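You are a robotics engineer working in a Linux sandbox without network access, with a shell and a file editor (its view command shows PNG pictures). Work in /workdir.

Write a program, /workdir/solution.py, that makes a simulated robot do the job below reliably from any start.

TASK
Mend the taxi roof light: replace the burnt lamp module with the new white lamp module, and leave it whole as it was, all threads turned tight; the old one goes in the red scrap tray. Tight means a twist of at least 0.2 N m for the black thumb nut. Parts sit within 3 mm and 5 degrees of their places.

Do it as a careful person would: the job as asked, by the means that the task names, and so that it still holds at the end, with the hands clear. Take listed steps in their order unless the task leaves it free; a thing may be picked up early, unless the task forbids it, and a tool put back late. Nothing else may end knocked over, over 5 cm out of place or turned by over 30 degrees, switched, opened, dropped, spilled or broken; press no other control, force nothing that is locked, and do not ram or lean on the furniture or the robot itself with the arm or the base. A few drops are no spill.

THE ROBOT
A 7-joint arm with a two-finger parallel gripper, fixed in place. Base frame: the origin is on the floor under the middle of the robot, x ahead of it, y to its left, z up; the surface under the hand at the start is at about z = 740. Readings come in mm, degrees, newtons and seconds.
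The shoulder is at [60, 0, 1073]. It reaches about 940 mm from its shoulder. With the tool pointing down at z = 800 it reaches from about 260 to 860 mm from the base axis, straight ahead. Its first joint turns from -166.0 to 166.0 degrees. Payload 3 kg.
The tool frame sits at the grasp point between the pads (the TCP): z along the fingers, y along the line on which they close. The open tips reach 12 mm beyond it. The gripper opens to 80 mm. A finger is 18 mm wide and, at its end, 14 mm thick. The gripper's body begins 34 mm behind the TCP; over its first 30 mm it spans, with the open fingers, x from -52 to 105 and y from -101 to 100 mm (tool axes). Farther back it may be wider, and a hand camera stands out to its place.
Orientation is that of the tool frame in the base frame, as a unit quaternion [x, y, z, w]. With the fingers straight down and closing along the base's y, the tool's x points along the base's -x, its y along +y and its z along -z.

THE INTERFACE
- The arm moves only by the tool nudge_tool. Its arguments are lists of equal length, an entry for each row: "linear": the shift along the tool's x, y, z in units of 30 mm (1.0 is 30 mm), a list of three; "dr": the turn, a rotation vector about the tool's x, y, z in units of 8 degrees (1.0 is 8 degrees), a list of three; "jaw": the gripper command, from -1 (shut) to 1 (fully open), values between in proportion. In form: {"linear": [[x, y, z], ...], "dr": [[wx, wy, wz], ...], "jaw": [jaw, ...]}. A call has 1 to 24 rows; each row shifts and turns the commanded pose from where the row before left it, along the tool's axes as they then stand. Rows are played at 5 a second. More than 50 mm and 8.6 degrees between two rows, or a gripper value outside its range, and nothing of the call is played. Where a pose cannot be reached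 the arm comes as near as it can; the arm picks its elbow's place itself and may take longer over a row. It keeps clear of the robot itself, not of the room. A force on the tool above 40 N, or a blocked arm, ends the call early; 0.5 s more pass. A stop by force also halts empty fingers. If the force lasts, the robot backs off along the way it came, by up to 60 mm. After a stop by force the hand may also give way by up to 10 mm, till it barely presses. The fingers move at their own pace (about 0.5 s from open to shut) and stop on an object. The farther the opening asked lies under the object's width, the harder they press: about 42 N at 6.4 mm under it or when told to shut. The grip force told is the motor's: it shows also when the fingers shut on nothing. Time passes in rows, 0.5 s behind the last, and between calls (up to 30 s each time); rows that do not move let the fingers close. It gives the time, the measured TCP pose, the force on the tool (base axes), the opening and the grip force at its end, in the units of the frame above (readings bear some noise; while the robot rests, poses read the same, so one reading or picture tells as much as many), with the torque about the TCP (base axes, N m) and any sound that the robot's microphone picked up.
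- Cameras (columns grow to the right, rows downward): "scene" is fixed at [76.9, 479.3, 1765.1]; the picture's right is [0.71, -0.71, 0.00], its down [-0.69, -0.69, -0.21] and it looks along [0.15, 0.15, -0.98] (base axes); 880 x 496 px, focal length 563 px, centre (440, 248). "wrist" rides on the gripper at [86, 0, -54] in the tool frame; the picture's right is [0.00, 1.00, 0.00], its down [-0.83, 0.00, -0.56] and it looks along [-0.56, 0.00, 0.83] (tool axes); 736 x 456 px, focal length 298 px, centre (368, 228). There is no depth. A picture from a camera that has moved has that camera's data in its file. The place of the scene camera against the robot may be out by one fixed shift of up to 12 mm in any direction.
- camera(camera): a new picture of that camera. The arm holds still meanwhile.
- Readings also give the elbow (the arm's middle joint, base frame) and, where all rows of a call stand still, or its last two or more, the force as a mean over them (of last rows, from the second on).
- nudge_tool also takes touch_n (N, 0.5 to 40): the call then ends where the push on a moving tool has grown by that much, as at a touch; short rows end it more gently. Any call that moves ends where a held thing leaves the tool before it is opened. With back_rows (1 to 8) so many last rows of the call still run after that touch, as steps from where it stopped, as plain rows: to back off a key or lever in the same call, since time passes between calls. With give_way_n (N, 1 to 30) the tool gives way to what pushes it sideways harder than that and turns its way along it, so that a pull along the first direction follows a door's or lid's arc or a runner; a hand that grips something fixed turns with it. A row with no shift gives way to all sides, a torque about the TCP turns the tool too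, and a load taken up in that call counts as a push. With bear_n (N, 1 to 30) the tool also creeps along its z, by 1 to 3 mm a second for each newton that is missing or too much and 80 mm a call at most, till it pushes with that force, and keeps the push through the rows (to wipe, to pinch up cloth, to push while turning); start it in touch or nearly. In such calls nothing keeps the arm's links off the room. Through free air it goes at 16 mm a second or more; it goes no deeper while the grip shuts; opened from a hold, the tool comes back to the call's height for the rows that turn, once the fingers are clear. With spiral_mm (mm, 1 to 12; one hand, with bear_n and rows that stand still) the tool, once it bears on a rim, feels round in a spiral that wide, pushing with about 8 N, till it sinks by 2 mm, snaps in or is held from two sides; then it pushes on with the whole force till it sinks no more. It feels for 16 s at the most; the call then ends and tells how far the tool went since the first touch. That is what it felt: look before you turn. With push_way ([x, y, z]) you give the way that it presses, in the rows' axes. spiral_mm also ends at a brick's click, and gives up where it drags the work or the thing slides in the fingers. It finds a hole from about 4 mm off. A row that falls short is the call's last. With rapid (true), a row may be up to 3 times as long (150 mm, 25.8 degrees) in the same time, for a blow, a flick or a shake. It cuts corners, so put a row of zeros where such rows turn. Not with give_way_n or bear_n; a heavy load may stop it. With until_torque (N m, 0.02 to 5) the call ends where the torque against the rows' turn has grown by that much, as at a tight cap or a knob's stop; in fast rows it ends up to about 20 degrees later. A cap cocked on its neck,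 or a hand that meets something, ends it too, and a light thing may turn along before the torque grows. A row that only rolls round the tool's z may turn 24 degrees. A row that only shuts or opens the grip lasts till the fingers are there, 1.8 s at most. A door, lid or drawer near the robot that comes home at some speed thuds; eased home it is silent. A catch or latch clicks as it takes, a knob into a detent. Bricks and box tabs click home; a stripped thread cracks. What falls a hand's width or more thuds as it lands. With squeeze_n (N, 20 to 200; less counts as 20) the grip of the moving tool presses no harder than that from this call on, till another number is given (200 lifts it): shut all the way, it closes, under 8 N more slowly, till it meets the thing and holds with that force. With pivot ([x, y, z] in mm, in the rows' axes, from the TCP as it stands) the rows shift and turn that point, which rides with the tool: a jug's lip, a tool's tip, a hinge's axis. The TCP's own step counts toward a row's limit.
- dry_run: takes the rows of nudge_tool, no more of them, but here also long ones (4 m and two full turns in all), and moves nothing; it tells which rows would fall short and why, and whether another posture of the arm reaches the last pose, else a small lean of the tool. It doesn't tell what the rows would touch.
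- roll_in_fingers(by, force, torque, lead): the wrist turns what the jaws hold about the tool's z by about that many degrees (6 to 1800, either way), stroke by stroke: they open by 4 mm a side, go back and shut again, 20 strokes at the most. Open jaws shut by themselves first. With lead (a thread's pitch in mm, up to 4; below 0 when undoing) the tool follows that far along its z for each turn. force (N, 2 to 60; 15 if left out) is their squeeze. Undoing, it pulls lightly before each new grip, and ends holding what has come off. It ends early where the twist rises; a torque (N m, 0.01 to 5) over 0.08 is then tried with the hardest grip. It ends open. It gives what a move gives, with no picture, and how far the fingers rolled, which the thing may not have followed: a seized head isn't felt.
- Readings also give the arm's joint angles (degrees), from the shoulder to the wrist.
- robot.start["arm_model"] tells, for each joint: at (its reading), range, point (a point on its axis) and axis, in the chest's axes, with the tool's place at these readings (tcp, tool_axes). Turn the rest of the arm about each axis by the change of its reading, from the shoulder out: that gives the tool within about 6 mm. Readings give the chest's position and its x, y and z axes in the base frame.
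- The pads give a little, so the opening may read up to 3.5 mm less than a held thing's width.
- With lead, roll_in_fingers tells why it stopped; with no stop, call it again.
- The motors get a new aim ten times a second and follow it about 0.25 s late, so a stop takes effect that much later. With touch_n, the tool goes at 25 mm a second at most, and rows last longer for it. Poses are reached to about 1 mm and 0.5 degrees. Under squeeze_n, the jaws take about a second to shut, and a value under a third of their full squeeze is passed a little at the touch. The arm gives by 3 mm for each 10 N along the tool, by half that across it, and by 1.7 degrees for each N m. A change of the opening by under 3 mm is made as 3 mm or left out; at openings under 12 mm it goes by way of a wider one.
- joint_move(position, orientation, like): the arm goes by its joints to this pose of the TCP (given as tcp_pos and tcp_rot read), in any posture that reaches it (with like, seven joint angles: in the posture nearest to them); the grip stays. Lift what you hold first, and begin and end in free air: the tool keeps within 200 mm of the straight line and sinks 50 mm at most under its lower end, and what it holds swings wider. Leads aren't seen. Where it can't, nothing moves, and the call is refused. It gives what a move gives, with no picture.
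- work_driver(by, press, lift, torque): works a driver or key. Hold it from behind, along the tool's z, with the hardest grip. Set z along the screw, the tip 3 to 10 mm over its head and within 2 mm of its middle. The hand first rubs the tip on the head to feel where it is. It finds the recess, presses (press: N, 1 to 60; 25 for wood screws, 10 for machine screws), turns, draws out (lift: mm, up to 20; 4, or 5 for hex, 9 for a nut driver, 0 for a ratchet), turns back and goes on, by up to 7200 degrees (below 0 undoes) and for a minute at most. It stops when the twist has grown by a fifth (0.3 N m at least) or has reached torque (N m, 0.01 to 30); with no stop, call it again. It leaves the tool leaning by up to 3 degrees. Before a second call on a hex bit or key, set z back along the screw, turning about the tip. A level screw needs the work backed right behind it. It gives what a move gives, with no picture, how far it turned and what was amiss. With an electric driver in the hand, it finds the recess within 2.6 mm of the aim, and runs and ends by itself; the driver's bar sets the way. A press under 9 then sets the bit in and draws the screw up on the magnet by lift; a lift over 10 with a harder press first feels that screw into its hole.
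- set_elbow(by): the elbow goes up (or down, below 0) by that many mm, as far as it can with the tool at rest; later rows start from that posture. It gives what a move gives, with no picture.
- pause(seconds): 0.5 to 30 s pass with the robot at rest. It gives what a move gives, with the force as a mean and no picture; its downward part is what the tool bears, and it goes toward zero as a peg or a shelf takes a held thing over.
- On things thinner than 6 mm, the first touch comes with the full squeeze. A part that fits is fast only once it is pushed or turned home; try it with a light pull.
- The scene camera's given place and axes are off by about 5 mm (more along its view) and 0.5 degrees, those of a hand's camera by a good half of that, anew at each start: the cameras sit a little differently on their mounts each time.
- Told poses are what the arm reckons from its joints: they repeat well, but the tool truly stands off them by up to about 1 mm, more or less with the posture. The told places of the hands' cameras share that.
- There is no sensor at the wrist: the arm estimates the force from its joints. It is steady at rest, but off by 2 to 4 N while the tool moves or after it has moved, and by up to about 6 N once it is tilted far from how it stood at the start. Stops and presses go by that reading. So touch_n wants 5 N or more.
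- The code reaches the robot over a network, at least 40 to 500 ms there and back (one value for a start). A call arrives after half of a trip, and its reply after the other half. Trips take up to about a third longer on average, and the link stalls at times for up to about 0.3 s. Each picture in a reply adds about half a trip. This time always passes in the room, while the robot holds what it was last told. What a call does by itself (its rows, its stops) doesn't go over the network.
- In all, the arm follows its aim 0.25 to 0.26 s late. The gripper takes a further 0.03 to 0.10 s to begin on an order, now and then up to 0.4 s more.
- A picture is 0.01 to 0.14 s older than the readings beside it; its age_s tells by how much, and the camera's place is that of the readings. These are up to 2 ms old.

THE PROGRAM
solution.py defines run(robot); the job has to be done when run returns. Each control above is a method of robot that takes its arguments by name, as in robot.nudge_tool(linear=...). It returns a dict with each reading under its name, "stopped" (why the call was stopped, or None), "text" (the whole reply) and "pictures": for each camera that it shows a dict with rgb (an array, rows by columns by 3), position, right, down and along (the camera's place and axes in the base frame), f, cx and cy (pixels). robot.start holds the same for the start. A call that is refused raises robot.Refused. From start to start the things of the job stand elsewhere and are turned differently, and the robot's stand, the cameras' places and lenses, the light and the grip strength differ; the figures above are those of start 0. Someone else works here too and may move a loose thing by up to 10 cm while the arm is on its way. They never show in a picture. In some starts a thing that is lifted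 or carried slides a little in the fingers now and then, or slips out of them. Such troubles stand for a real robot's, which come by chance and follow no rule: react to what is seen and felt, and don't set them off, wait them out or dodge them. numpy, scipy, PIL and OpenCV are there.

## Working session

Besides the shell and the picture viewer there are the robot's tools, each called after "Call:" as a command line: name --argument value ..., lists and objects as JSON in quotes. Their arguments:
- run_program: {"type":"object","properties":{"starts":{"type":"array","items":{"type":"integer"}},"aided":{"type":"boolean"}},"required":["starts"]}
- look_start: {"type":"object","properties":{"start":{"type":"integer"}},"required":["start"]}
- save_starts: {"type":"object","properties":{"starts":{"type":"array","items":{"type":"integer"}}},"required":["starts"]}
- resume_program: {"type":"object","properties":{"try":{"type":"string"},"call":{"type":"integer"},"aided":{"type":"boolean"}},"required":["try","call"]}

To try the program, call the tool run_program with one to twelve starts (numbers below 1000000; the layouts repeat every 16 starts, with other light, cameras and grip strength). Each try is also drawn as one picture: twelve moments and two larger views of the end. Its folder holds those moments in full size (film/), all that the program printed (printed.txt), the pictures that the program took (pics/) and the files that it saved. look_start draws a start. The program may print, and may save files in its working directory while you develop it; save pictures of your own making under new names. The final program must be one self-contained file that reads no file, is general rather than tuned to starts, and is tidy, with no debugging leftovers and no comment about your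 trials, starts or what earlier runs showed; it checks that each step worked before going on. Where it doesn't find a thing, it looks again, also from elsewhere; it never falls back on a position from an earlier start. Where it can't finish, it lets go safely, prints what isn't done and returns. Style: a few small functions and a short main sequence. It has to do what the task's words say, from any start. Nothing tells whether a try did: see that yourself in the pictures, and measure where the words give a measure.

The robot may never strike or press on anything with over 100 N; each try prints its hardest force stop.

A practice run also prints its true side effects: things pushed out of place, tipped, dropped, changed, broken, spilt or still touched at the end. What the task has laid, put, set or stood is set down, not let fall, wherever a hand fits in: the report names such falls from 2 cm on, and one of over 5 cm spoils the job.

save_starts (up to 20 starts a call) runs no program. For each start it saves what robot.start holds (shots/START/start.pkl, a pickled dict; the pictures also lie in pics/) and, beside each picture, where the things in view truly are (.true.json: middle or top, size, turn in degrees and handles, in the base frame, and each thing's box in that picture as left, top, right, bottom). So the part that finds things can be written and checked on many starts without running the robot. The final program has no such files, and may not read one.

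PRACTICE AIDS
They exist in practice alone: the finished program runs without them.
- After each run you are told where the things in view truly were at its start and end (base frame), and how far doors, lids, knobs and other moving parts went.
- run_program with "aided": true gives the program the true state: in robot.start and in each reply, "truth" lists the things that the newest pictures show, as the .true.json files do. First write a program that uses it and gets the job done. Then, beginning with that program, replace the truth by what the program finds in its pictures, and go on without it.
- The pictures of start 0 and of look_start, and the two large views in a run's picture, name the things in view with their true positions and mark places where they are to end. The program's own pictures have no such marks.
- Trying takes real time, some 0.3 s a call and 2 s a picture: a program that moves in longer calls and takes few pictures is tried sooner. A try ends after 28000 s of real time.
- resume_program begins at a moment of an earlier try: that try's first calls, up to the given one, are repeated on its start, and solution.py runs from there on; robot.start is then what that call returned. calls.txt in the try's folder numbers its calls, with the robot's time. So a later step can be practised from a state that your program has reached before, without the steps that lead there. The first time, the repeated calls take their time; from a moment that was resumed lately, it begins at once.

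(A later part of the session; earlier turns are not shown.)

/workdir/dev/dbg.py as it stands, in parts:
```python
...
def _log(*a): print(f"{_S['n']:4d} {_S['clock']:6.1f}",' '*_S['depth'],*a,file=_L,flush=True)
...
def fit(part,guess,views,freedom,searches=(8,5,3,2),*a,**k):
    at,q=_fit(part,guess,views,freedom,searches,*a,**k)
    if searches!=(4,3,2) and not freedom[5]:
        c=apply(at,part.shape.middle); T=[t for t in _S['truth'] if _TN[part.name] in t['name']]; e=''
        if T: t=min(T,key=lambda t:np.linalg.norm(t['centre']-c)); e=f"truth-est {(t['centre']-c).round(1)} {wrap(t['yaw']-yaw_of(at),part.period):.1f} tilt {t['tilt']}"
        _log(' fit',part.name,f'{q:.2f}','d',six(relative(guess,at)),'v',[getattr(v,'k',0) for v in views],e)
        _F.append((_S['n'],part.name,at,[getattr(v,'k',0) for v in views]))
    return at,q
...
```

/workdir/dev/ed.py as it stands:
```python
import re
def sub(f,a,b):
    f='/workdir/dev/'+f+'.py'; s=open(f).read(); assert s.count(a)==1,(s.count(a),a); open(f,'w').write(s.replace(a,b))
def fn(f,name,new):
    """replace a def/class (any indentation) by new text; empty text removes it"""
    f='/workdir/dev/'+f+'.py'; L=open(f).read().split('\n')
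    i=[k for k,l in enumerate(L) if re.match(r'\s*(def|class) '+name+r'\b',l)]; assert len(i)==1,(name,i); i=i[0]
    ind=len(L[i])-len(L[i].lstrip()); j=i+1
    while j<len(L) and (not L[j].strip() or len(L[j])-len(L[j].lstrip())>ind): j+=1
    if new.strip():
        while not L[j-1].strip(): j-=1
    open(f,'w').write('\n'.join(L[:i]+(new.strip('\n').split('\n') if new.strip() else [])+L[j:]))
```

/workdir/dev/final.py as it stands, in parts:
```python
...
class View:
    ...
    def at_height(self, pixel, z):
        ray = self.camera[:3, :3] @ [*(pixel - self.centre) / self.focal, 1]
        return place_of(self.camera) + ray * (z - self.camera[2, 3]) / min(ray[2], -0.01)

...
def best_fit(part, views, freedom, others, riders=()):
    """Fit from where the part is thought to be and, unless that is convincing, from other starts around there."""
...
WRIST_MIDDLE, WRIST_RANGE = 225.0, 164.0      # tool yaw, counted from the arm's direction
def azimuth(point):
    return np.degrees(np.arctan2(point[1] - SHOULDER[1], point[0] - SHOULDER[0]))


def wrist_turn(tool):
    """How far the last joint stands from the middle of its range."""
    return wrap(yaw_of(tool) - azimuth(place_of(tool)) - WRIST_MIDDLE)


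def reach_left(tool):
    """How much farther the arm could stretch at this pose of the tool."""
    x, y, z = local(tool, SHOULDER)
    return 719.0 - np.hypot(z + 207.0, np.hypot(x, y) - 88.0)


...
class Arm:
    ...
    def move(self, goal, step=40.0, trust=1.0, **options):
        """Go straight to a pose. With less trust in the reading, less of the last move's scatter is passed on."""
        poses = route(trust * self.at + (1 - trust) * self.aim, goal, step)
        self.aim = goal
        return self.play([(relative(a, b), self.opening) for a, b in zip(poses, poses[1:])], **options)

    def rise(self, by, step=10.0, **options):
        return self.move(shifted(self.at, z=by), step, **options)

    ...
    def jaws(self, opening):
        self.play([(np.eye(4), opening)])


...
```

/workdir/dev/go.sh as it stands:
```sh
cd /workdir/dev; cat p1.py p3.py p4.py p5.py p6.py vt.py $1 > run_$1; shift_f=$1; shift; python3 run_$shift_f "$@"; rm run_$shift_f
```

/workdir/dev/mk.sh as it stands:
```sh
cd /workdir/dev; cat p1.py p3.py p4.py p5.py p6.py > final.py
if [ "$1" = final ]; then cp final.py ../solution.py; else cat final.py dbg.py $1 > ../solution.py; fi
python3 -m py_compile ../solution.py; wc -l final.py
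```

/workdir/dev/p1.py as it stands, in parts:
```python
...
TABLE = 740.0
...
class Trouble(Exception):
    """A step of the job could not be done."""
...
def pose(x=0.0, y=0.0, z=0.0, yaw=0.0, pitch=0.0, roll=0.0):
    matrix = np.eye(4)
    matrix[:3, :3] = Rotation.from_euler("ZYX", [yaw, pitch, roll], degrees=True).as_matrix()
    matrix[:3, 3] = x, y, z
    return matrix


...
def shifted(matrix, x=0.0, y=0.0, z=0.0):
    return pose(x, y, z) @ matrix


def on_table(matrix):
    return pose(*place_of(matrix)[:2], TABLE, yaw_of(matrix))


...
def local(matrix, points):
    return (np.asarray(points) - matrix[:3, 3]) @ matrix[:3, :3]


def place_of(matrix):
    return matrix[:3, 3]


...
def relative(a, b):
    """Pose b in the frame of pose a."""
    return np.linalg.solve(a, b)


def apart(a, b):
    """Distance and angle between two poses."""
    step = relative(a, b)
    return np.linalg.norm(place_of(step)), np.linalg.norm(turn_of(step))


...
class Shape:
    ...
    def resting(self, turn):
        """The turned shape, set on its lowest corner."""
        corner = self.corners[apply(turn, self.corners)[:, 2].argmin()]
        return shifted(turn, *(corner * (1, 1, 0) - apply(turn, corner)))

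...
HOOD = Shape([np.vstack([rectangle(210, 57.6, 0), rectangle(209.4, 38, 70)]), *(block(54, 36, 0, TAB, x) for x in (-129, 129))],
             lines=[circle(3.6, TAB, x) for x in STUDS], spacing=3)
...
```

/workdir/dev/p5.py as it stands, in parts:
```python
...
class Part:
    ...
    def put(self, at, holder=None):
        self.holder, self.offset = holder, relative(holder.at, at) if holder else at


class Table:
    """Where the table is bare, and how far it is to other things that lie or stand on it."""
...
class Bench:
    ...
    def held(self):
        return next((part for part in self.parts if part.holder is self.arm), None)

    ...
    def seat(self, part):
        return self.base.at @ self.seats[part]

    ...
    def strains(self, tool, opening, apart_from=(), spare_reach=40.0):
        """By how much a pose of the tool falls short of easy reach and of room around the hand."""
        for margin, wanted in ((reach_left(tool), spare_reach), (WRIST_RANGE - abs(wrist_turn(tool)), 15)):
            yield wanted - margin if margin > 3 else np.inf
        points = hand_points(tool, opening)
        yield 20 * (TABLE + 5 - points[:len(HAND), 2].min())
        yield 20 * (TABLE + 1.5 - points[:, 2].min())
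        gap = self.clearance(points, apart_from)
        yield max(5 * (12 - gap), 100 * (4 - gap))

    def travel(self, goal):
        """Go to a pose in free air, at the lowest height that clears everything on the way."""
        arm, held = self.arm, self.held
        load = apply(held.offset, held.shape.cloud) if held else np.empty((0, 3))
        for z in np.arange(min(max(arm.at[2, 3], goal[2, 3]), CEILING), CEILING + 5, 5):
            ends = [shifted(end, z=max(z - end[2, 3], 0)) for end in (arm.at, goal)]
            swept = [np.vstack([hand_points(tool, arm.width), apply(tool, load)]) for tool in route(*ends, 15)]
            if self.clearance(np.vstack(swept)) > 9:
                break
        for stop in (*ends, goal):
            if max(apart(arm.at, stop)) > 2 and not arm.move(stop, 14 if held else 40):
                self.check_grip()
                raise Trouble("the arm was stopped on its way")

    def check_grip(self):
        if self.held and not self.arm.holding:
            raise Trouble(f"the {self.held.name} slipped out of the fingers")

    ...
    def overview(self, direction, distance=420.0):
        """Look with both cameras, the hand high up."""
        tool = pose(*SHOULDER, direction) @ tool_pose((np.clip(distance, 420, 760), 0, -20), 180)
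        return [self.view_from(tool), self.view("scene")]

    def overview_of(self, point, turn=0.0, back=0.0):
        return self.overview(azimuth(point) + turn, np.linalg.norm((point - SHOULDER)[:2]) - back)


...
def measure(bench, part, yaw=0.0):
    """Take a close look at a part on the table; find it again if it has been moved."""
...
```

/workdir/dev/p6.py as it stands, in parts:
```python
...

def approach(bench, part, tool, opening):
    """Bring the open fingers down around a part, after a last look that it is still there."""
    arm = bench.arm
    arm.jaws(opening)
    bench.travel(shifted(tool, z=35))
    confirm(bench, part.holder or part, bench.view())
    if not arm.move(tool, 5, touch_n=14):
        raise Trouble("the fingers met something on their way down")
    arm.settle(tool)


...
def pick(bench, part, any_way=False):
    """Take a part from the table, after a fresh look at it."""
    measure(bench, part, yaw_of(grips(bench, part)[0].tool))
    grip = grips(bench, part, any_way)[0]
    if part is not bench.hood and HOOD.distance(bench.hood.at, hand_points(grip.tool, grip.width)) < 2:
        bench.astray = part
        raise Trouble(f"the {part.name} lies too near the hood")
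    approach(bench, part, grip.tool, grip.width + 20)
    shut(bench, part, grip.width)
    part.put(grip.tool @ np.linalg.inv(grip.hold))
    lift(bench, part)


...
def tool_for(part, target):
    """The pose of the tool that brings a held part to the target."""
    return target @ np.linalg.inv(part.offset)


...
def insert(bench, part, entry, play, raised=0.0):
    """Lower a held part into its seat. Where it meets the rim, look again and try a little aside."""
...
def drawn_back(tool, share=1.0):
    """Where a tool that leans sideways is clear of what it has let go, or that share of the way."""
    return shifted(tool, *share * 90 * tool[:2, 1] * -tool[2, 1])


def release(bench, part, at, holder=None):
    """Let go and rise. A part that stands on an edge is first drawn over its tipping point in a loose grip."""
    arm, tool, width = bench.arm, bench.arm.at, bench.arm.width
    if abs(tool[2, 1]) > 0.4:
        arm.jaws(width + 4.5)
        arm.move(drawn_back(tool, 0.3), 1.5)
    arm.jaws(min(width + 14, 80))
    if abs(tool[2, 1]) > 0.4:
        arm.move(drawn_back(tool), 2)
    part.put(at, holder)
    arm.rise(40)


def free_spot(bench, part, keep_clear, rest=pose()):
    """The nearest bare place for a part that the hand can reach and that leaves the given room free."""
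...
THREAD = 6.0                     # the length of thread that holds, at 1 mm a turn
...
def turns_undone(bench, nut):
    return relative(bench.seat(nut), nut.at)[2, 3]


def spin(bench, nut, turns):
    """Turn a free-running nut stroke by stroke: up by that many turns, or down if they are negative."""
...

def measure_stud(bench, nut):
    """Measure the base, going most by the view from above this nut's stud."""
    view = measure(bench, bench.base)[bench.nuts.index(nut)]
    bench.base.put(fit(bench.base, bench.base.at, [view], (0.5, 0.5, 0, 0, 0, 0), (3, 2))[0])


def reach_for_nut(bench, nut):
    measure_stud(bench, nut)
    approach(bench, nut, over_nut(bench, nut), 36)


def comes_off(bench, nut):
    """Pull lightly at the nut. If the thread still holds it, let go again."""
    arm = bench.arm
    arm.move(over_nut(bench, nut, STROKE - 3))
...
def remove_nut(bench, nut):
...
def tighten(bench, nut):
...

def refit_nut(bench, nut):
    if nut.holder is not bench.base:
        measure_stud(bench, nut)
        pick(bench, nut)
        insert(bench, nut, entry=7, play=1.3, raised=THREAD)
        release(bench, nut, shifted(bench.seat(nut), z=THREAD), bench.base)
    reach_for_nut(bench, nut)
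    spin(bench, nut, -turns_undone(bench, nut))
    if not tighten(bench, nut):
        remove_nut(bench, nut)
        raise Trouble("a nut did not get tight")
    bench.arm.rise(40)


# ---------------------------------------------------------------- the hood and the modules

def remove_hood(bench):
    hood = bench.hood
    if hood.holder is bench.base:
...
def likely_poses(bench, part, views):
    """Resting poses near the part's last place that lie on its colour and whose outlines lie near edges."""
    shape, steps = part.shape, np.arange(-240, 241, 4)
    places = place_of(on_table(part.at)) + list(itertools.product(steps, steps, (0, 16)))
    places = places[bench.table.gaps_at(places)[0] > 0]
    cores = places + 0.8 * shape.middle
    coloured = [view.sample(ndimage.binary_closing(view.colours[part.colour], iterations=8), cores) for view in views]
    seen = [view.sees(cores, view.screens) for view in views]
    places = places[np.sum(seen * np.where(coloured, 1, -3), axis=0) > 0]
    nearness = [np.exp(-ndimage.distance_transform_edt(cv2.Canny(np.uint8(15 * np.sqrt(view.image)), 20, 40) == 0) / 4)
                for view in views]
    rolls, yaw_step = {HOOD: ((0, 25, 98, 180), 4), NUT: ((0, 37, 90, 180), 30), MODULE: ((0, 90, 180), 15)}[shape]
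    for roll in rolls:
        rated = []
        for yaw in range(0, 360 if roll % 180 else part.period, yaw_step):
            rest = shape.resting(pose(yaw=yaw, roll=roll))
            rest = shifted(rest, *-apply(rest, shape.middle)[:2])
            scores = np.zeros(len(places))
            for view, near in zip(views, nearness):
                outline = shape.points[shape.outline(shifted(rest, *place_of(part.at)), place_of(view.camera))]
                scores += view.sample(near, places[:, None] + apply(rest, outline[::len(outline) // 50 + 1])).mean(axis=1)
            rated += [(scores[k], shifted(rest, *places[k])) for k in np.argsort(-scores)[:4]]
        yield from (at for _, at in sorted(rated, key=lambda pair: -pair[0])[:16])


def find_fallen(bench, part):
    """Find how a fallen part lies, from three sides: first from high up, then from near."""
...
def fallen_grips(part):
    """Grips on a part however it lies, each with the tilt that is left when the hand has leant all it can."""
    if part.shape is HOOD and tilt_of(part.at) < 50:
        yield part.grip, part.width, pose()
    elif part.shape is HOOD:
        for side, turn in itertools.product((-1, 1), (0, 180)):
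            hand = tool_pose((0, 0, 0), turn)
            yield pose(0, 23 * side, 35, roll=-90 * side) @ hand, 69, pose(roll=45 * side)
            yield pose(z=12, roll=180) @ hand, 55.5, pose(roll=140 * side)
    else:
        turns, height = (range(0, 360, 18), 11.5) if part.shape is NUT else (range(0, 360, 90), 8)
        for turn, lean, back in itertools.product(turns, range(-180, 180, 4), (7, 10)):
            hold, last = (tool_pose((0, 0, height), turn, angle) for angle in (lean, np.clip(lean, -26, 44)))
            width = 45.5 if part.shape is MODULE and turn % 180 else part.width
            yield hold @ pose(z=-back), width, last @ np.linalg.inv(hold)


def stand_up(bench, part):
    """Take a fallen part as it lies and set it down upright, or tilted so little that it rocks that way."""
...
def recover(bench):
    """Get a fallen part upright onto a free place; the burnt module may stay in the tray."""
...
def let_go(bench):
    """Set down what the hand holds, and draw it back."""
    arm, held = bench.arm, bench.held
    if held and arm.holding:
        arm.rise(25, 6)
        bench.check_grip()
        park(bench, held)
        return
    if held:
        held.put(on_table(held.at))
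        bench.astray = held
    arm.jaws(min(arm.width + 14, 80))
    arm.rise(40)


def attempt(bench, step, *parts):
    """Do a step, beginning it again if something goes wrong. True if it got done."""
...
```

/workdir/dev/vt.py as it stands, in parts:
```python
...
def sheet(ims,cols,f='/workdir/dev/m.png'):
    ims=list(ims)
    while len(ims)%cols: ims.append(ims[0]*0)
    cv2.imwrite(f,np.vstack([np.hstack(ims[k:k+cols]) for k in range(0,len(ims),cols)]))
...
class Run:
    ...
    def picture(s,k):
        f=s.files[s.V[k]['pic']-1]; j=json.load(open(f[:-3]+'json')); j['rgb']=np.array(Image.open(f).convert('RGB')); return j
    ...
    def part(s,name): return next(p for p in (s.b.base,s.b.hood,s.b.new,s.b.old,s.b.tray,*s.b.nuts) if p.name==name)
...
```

```bash
cd /workdir/dev; cat > e11.py <<'E'
from ed import *
fn('p6','measure_stud','''
def measure_stud(bench, nut):
    """Measure the base, going most by the view from above this nut's stud, and how high the nut stands on it."""
    base = bench.base
    view = measure(bench, base)[bench.nuts.index(nut)]
    base.put(fit(base, base.at, [view], (0.5, 0.5, 0, 0, 0, 0), (3, 2))[0])
    if nut.holder is base:
        at, share = best_fit(nut, [view], (0, 0, 4, 15, 0, 0), [pose(z=z, yaw=18) for z in (0, -5, 5)])
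        if share > 0.65:
            nut.put(at, base)
        elif turns_undone(bench, nut) > THREAD - 1:
            lose(bench, nut)
            raise Trouble("a nut has come off its stud")
''')
fn('p6','refit_nut','''
def refit_nut(bench, nut):
    if nut.holder is not bench.base:
        measure_stud(bench, nut)
        pick(bench, nut)
        insert(bench, nut, entry=7, play=1.3, raised=THREAD)
        release(bench, nut, shifted(bench.seat(nut), z=THREAD), bench.base)
    reach_for_nut(bench, nut)
    spin(bench, nut, -max(turns_undone(bench, nut), 0))
    tight = tighten(bench, nut)
    bench.arm.rise(40)
    measure_stud(bench, nut)
    if turns_undone(bench, nut) > 1.5:
        remove_nut(bench, nut)
        raise Trouble("a nut did not run down its thread")
    if not tight:
        raise Trouble("a nut did not get tight")
''')
sub('p6','''def approach(''','''def lose(bench, part):
    """Note that a part has to be looked for and put on a free place before the job goes on."""
    part.put(on_table(part.at))
    bench.astray = part


def approach(''')
sub('p6','''        bench.astray = part
        raise Trouble(f"the {part.name} lies''','''        lose(bench, part)
        raise Trouble(f"the {part.name} lies''')
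sub('p6','''        bench.astray = part
        raise Trouble(f"the {part.name} met''','''        lose(bench, part)
        raise Trouble(f"the {part.name} met''')
sub('p6','''        held.put(on_table(held.at))
        bench.astray = held
''','''        lose(bench, held)
''')
E
python3 e11.py
cat > mkres.py <<'E'
# usage: run start call -> res.py with the bench's state
r,s,c=map(int,sys.argv[1:4]); R=Run(r,s); k=min(k for k in R.V if k>=c and R.V[k]['kind']=='wrist'); v=R.view(k); b=R.b
M=relative(v.told,v.camera)
st={n:(p.at.tolist() if p.offset is not None else None) for n,p in dict(base=b.base,hood=b.hood,n0=b.nuts[0],n1=b.nuts[1],new=b.new,old=b.old,tray=b.tray).items()}
open('res.py','w').write(f'''
def _state(robot):
    b=Bench(robot); b.mount=np.array({M.tolist()}); st={st!r}
    for n,p in dict(base=b.base,hood=b.hood,n0=b.nuts[0],n1=b.nuts[1],new=b.new,old=b.old,tray=b.tray).items():
        if st[n]: p.put(np.array(st[n]))
    b.arm.jaws(80); b.arm.rise(100,30); b.home=b.base.at
    sc=b.view('scene'); mid=sc.at_height(sc.centre,TABLE)
    views=[v for t in (20,-25) for v in b.overview(azimuth(mid)+t)]+b.overview_of(place_of(b.base.at))
    b.table=Table(views[::2],views[1:4:2],b.parts); return b
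''')
E
sh go.sh mkres.py 18 48 224
cat > x4.py <<'E'
def _run(robot):
    b=_state(robot); h=b.hood; rng=np.random.default_rng(1)
    for i in range(6):
        lose(b,h)
        ok=attempt(b,lambda b: b.astray and recover(b)); print('round',i,ok)
        if not ok: return
        # push it over again
        side=(-1,1)[i%2]
        if i%3==2:
            pass
        pick(b,h); t=free_spot(b,h,[],HOOD.resting(pose(roll=44*side)))@HOOD.resting(pose(roll=44*side))
        b.travel(shifted(tool_for(h,t),z=12)); b.arm.jaws(80); b.arm.move(drawn_back(b.arm.at,1.2),3); h.put(t); b.arm.rise(50)
        if i%3==1:
            lose(b,h); find_fallen(b,h); _p=globals()['park']
            def pk(bench,part,rest): 
                sd=np.sign(rest[2,1]); _p(bench,part,HOOD.resting(pose(roll=140*sd)))
            globals()['park']=pk
            try: stand_up(b,h)
            except Trouble as e: print('flip',e); let_go(b)
            globals()['park']=_p
E
sh mk.sh "res.py x4.py"
```

```text
1364 final.py
```

Call:
resume_program --try "018_start48" --call 205 --aided true

```text
start 48: the program ran to its end; ended at 748 s after 160 calls; force stops 0; side effects: none; picture: runs/019_start48/film.png
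truly, at the start (base frame, mm): roof light base middle [207.0, 703.0, 756.0], turned -93.0 degrees; yellow taxi hood middle [207.0, 703.0, 789.0], turned -93.0 degrees; white lamp module middle [1.0, 820.0, 747.0], turned -173.0 degrees; black thumb nut middle [214.0, 841.0, 767.0], turned -93.0 degrees; black thumb nut middle [201.0, 565.0, 767.0], turned -93.0 degrees; red scrap tray top [488.0, 562.0, 744.0], turned -37.0 degrees; red scrap tray middle [488.0, 562.0, 757.0], turned -37.0 degrees
truly, at the end (base frame, mm): roof light base middle [203.0, 613.0, 756.0], turned -84.0 degrees; yellow taxi hood middle [65.0, 710.0, 764.0], turned 98.0 degrees; white lamp module middle [197.0, 677.0, 762.0], turned -84.0 degrees; white lamp module middle [1.0, 820.0, 747.0], turned -173.0 degrees; white lamp module middle [209.0, 550.0, 762.0], turned -84.0 degrees; black thumb nut middle [100.0, 799.0, 748.0], turned -12.0 degrees; black thumb nut middle [284.0, 420.0, 748.0], turned 22.0 degrees; burnt lamp module middle [203.0, 613.0, 762.0], turned -84.0 degrees; red scrap tray top [488.0, 562.0, 744.0], turned -37.0 degrees
round 0 True
<lambda>: the arm was stopped on its way
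<lambda>: the arm was stopped on its way
<lambda>: the arm was stopped on its way
<lambda>: the arm was stopped on its way
<lambda>: the arm was stopped on its way
<lambda>: the arm was stopped on its way
<lambda>: the arm was stopped on its way
<lambda>: the arm was stopped on its way
round 1 False
```

```bash
cd /workdir/runs; cut -c1-250 019_start48/log.txt | grep -v " fit \|confirm" | head -70
```

```text
  12  461.2  recover
  12  461.2   find_fallen hood
  26  496.6    FALLEN hood [281. 619. 763.] tilt 98 truth (array([-1.,  0.,  1.]), 98)
  26  496.6   stand_up hood
  36  518.4    shut hood 69
  37  519.8     = shut  [284.2, 619.5, 786.1] F [1.1, 0.9, 1.0] w 69.8 43.7 cpu0
  37  519.8    lift hood
  38  521.4     = lift  [284.7, 619.3, 810.9] F [-1.6, 2.1, -2.6] w 69.8 44.2 cpu0
  38  521.4    park hood [  0.     8.44  20.36   0.     0.   -45.  ]
  38  521.4     free_spot hood  [  0.     8.44  20.36   0.     0.   -45.  ]
  38  521.4      = free_spot [ 15. 675. 740. -44.   0.   0.] [284.7, 619.3, 810.9] F [-1.6, 2.1, -2.6] w 69.8 44.2 cpu6
  41  533.7     lower hood [ 20.86 681.07 760.36 -44.     0.   -45.  ]
  46  538.5      = lower 0.76 [26.7, 687.6, 802.4] F [2.8, -1.5, 4.2] w 69.0 41.7 cpu0
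  46  538.5     release hood [ 20.86 681.07 760.36 -44.     0.   -45.  ] 
  51  548.4   find_fallen hood
  66  587.1    FALLEN hood [ 42. 704. 763.] tilt 98 truth (array([-0., -1.,  1.]), 98)
  66  587.1   stand_up hood
  76  609.6    shut hood 69
  77  611.1     = shut  [44.4, 705.9, 786.7] F [0.0, -0.5, -1.0] w 69.8 44.0 cpu0
  77  611.1    lift hood
  78  612.6     = lift  [44.3, 706.2, 810.9] F [-0.1, -0.2, -4.0] w 69.8 43.9 cpu0
  78  612.6    park hood [  0.     8.44  20.36   0.     0.   -45.  ]
  78  612.6     free_spot hood  [  0.     8.44  20.36   0.     0.   -45.  ]
  78  612.6      = free_spot [ 15.   675.   740.   -42.85   0.     0.  ] [44.3, 706.2, 810.9] F [-0.1, -0.2, -4.0] w 69.8 43.9 cpu0
  81  616.6     lower hood [ 20.74 681.18 760.36 -42.85   0.   -45.  ]
  86  621.4      = lower -0.25 [25.4, 687.4, 801.5] F [2.2, 1.9, 4.7] w 69.8 44.3 cpu0
  86  621.4     release hood [ 20.74 681.18 760.36 -42.85   0.   -45.  ] 
  91  631.9   find_fallen hood
 106  668.1    FALLEN hood [ 15. 675. 775.] tilt 0 truth (array([-0., -0.,  0.]), 0)
 106  668.1  pick hood
 106  668.1   measure hood -42.13
 121  694.4   shut hood 46
 122  695.8    = shut  [16.4, 674.5, 790.7] F [0.8, -1.1, -0.4] w 46.0 44.4 cpu0
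 122  695.8   lift hood
 123  697.4    = lift  [16.0, 674.1, 815.5] F [0.7, 0.4, -2.8] w 46.0 43.8 cpu0
 123  697.4  free_spot hood  [  0.     8.08  20.01   0.     0.   -44.  ]
 123  697.4   = free_spot [105.   720.   740.    98.06   0.     0.  ] [16.0, 674.1, 815.5] F [0.7, 0.4, -2.8] w 46.0 43.8 cpu9
 129  719.8  recover
 129  719.8   find_fallen hood
 132  723.7      * nudge_tool {'out of reach, approached as far as the arm can': 'row 8 (row 8: the arm is stretched; short by 3.0 mm and 7.0 degrees)'} [24.0, 706.7, 931.6] F [-1.8, -0.8, 0.4] w 80.0
 132  723.7    !! find_fallen Trouble('the arm was stopped on its way') w 80.0
 132  723.7    FALLEN hood [ 97. 719. 775.] tilt 0 truth (array([-82., -44.,   0.]), 0)
 132  723.7  let_go
 134  725.8     * nudge_tool {'out of reach, approached as far as the arm can': 'row 4 (row 4: the arm is stretched; short by 9.0 mm and 0.0 degrees)'} [25.2, 705.0, 955.0] F [-0.5, -0.5, 1.7] w 80.0
 134  725.8  recover
 134  725.8   find_fallen hood
 136  727.4      * nudge_tool {'out of reach, approached as far as the arm can': 'row 1 (row 1: the arm is stretched; short by 3.0 mm and 6.0 degrees)'} [25.6, 703.5, 955.0] F [-0.7, 0.0, 1.8] w 80.0
 136  727.4    !! find_fallen Trouble('the arm was stopped on its way') w 80.0
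 136  727.4    FALLEN hood [ 97. 719. 775.] tilt 0 truth (array([-82., -44.,   0.]), 0)
 136  727.4  let_go
 138  729.3     * nudge_tool {'out of reach, approached as far as the arm can': 'row 3 (row 3: the arm is stretched; short by 9.0 mm and 0.0 degrees)'} [26.2, 701.7, 970.6] F [-0.4, -1.9, -1.4] w 80.0
 138  729.3  recover
 138  729.3   find_fallen hood
 140  730.9      * nudge_tool {'out of reach, approached as far as the arm can': 'row 1 (row 1: the arm is stretched; short by 2.0 mm and 6.0 degrees)'} [26.3, 700.9, 970.6] F [0.5, -1.1, -0.2] w 80.0
 140  730.9    !! find_fallen Trouble('the arm was stopped on its way') w 80.0
 140  730.9    FALLEN hood [ 97. 719. 775.] tilt 0 truth (array([-82., -44.,   0.]), 0)
 140  730.9  let_go
 142  732.9     * nudge_tool {'out of reach, approached as far as the arm can': 'row 3 (row 3: the arm is stretched; short by 9.0 mm and 0.0 degrees)'} [26.6, 698.6, 986.3] F [0.0, -2.2, 0.0] w 80.0
 142  732.9  recover
 142  732.9   find_fallen hood
 144  734.5      * nudge_tool {'out of reach, approached as far as the arm can': 'row 1 (row 1: the arm is stretched; short by 3.0 mm and 6.0 degrees)'} [26.8, 697.3, 986.0] F [0.4, -2.1, 1.8] w 80.0
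 144  734.5    !! find_fallen Trouble('the arm was stopped on its way') w 80.0
 144  734.5    FALLEN hood [ 97. 719. 775.] tilt 0 truth (array([-82., -44.,   0.]), 0)
 144  734.5  let_go
 146  736.2     * nudge_tool {'out of reach, approached as far as the arm can': 'row 2 (row 2: the arm is stretched; short by 8.0 mm and 0.0 degrees)'} [26.6, 695.6, 993.1] F [-1.2, -0.3, 0.1] w 80.0
 146  736.2  recover
 146  736.2   find_fallen hood
 148  737.7      * nudge_tool {'out of reach, approached as far as the arm can': 'row 1 (row 1: the arm is stretched; short by 3.0 mm and 6.0 degrees)'} [27.3, 695.2, 993.2] F [-0.3, -2.0, 0.8] w 80.0
 148  737.7    !! find_fallen Trouble('the arm was stopped on its way') w 80.0
 148  737.7    FALLEN hood [ 97. 719. 775.] tilt 0 truth (array([-82., -44.,   0.]), 0)
```

View /workdir/runs/019_start48/film.png

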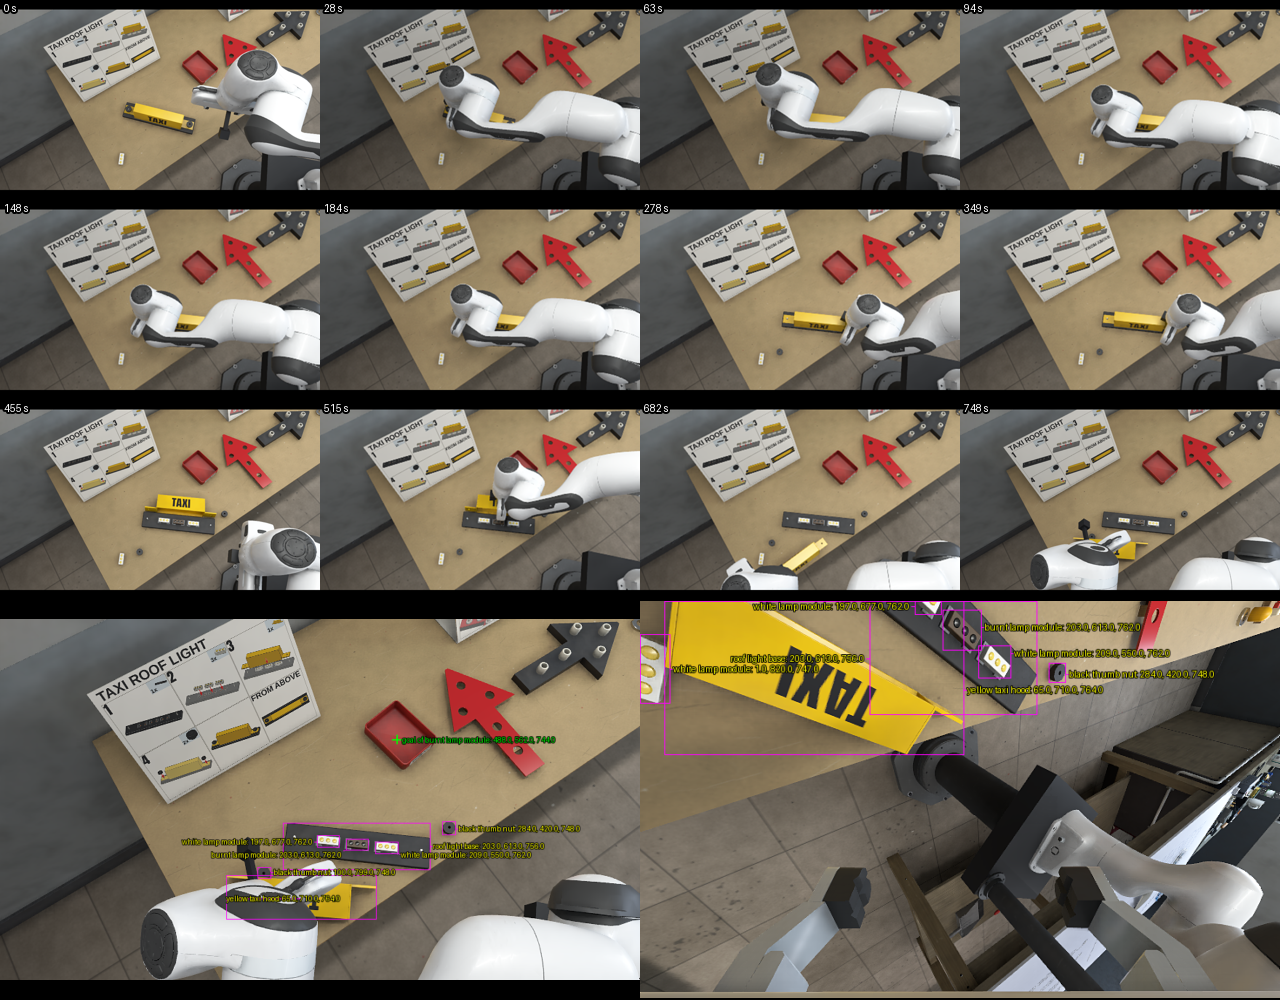

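```bash
cd /workdir/dev; cat > e12.py <<'E'
from ed import *
sub('p5','''        for margin, wanted in ((reach_left(tool), spare_reach), (WRIST_RANGE - abs(wrist_turn(tool)), 15)):
''','''        for margin, wanted in ((reach_left(tool), spare_reach), (turn_left(tool), 15)):
''')
sub('p4','''def reach_left(tool):''','''def side_lean(tool):
    """The sine of the tool's lean along the line on which the jaws close."""
    return -tool[2, 1]


def turn_left(tool):
    """How much farther the wrist could surely turn at this pose of the tool."""
    return WRIST_RANGE - abs(wrist_turn(tool)) - 50 * abs(side_lean(tool))


def reach_left(tool):''')
sub('p5','''            if max(apart(arm.at, stop)) > 2 and not arm.move(stop, 14 if held else 40):
                self.check_grip()
                raise Trouble("the arm was stopped on its way")
''','''            if max(apart(arm.at, stop)) > 2 and not arm.move(stop, 14 if held else 40):
                self.check_grip()
                if arm.reading["stopped"] or stop is not ends[0]:
                    raise Trouble("the arm was stopped on its way")
''')
sub('p6','tool[:2, 1] * -tool[2, 1])','side_lean(tool) * tool[:2, 1])')
s=open('p6.py').read().replace('abs(tool[2, 1])','abs(side_lean(tool))'); open('p6.py','w').write(s)
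sub('p6','pose(0, 23 * side, 35, roll=-90 * side) @ hand, 69,','pose(0, 16 * side, 35, roll=-90 * side) @ hand, 66.5,')
E
python3 e12.py; sh mk.sh "res.py x4.py"
```

```text
1375 final.py
```

Call:
resume_program --try "018_start48" --call 205 --aided true

```text
start 48: the program ran to its end; ended at 937 s after 211 calls; force stops 1, the hardest at 40 N; side effects: none; picture: runs/020_start48/film.png
truly, at the start (base frame, mm): roof light base middle [207.0, 703.0, 756.0], turned -93.0 degrees; yellow taxi hood middle [207.0, 703.0, 789.0], turned -93.0 degrees; white lamp module middle [1.0, 820.0, 747.0], turned -173.0 degrees; black thumb nut middle [214.0, 841.0, 767.0], turned -93.0 degrees; black thumb nut middle [201.0, 565.0, 767.0], turned -93.0 degrees; red scrap tray top [488.0, 562.0, 744.0], turned -37.0 degrees; red scrap tray middle [488.0, 562.0, 757.0], turned -37.0 degrees
truly, at the end (base frame, mm): roof light base middle [191.0, 611.0, 756.0], turned -84.0 degrees; yellow taxi hood middle [250.0, 618.0, 775.0], turned -88.0 degrees; white lamp module middle [185.0, 675.0, 762.0], turned -84.0 degrees; white lamp module middle [1.0, 820.0, 747.0], turned -173.0 degrees; white lamp module middle [198.0, 548.0, 762.0], turned -84.0 degrees; black thumb nut middle [44.0, 751.0, 748.0], turned 37.0 degrees; black thumb nut middle [284.0, 420.0, 748.0], turned 22.0 degrees; burnt lamp module middle [191.0, 611.0, 762.0], turned -84.0 degrees; red scrap tray middle [488.0, 562.0, 757.0], turned -37.0 degrees; roof light leaflet middle [427.0, 976.0, 873.0], turned -45.0 degrees
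<lambda>: the jaws did not get hold of the hood
<lambda>: the jaws did not get hold of the hood
<lambda>: the jaws did not get hold of the hood
<lambda>: the jaws did not get hold of the hood
<lambda>: the jaws did not get hold of the hood
<lambda>: the jaws did not get hold of the hood
<lambda>: the fallen hood is nowhere to be seen
<lambda>: the fallen hood is nowhere to be seen
round 0 False
```

```bash
cd /workdir/runs; cut -c1-250 020_start48/log.txt | grep -v " fit \|confirm" | grep "FALLEN\|!!\|\*"; cd ../dev; cat > b1.py <<'E'
R=Run(20,48); ks=list(R.V); ims=[]
for k in (ks[-1],ks[-2],ks[-3]):
    v=R.view(k); ims.append(cv2.resize(v.image[:,:,::-1].clip(0,255).astype(np.uint8),(644,399)))
im=R.picture(ks[-2])['rgb'][270:456,170:470,::-1]; ims.append(cv2.resize(im,(644,399),interpolation=cv2.INTER_CUBIC))
sheet(ims,2)
E
sh go.sh b1.py
```

```text
  26  496.5    FALLEN hood [281. 619. 764.] tilt 98 truth (array([-1., -0.,  0.]), 98)
  37  520.6     !! shut Trouble('the jaws did not get hold of the hood') w 52.6
  54  560.8    FALLEN hood [279. 620. 763.] tilt 98 truth (array([-0.,  0.,  1.]), 98)
  65  583.9     !! shut Trouble('the jaws did not get hold of the hood') w 52.6
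  82  623.0    FALLEN hood [279. 621. 763.] tilt 98 truth (array([-1., -0.,  1.]), 98)
  93  647.2     !! shut Trouble('the jaws did not get hold of the hood') w 52.3
 110  686.0    FALLEN hood [279. 622. 764.] tilt 99 truth (array([-1.,  0.,  0.]), 98)
 121  708.0       * nudge_tool {'stopped': 'stopped in row 1: the force on the tool passed its limit at 40 N (the readings are from after the stop); the commanded pose is now the measured one'} [281.2, 622.1, 780.4] F [-0.3, 0.1, -0.5] w 62.0
 121  708.0     !! shut Trouble('the jaws did not get hold of the hood') w 62.0
 138  748.5    FALLEN hood [269. 621. 769.] tilt 110 truth (array([-0., -1.,  1.]), 110)
 149  772.9     !! shut Trouble('the jaws did not get hold of the hood') w 52.3
 166  814.0    FALLEN hood [261. 619. 771.] tilt 112 truth (array([-1., -0.,  0.]), 112)
 177  838.7     !! shut Trouble('the jaws did not get hold of the hood') w 51.9
 194  880.9    !! find_fallen Trouble('the fallen hood is nowhere to be seen') w 80.0
 194  880.9    FALLEN hood [261. 619. 771.] tilt 112 truth (array([-11.,  -1.,   4.]), 123)
 211  936.6    !! find_fallen Trouble('the fallen hood is nowhere to be seen') w 80.0
 211  936.6    FALLEN hood [261. 619. 771.] tilt 112 truth (array([-11.,  -1.,   4.]), 123)
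```

View /workdir/dev/m.png

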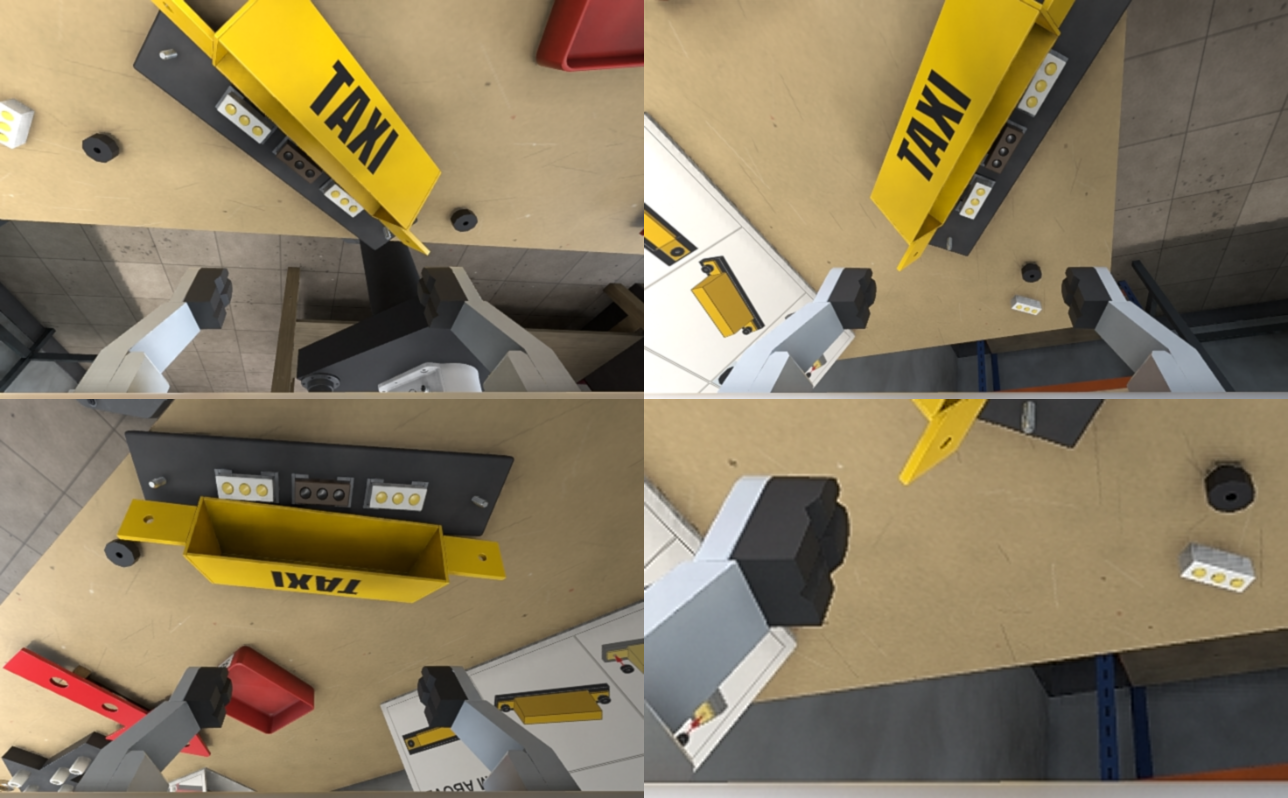

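```bash
cd /workdir/dev; cat > e12.py <<'E'
from ed import *
sub('p6','pose(0, 16 * side, 35, roll=-90 * side) @ hand, 66.5,','pose(0, 24 * side, 35, roll=-90 * side) @ hand, 69.5,')
sub('p6','(0, 25, 98, 180)','(0, 25, 75, 98, 122, 180)')
E
python3 e12.py
cat > x5.py <<'E'
def _see(b,tag):
    b.view(); t=[t for t in _S['truth'] if 'hood' in t['name']]
    _log('SEE',tag,b.arm.reading['tcp_pos'],b.arm.reading['ft_force'],b.arm.width,t and (t[0]['tilt'],t[0]['centre'],local(b.arm.at,t[0]['centre']).round(1)))
_rel=release
def release(bench, part, at, holder=None):
    arm, tool, width = bench.arm, bench.arm.at, bench.arm.width
    if abs(side_lean(tool))<.4: return _rel(bench,part,at,holder)
    _see(bench,'down'); arm.jaws(width + 4.5); _see(bench,'loose')
    for s in (.15,.3): arm.move(drawn_back(tool, s), 1.5); _see(bench,s)
    arm.jaws(min(width + 14, 80)); _see(bench,'open')
    for s in (.5,.75,1): arm.move(drawn_back(tool,s), 2); _see(bench,s)
    part.put(at, holder); arm.rise(40); _see(bench,'up')
E
sh mk.sh "res.py x4.py x5.py"
```

```text
1375 final.py
```

Call:
resume_program --try "018_start48" --call 205 --aided true

```text
start 48: the program ran to its end; ended at 1775 s after 462 calls; force stops 0; side effects: none; picture: runs/021_start48/film.png
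truly, at the start (base frame, mm): roof light base middle [207.0, 703.0, 756.0], turned -93.0 degrees; yellow taxi hood middle [207.0, 703.0, 789.0], turned -93.0 degrees; white lamp module middle [1.0, 820.0, 747.0], turned -173.0 degrees; black thumb nut middle [214.0, 841.0, 767.0], turned -93.0 degrees; black thumb nut middle [201.0, 565.0, 767.0], turned -93.0 degrees; red scrap tray top [488.0, 562.0, 744.0], turned -37.0 degrees; red scrap tray middle [488.0, 562.0, 757.0], turned -37.0 degrees
truly, at the end (base frame, mm): roof light base middle [203.0, 613.0, 756.0], turned -84.0 degrees; yellow taxi hood middle [345.0, 410.0, 775.0], turned -50.0 degrees; white lamp module middle [197.0, 677.0, 762.0], turned -84.0 degrees; white lamp module middle [1.0, 820.0, 747.0], turned -173.0 degrees; white lamp module middle [209.0, 550.0, 762.0], turned -84.0 degrees; black thumb nut middle [44.0, 751.0, 748.0], turned 37.0 degrees; black thumb nut middle [246.0, 397.0, 748.0], turned -22.0 degrees; burnt lamp module middle [203.0, 613.0, 762.0], turned -84.0 degrees; red scrap tray top [489.0, 562.0, 744.0], turned -37.0 degrees; red scrap tray middle [489.0, 562.0, 757.0], turned -37.0 degrees; red arrow face middle [578.0, 359.0, 758.0], turned 45.0 degrees
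<lambda>: the hood slipped out of the fingers
round 0 True
round 1 True
<lambda>: the fallen hood is nowhere to be seen
<lambda>: the fallen hood is nowhere to be seen
<lambda>: the fallen hood is nowhere to be seen
<lambda>: the fallen hood is nowhere to be seen
<lambda>: the fallen hood is nowhere to be seen
<lambda>: the fallen hood is nowhere to be seen
<lambda>: the fallen hood is nowhere to be seen
<lambda>: the fallen hood is nowhere to be seen
round 2 False
```

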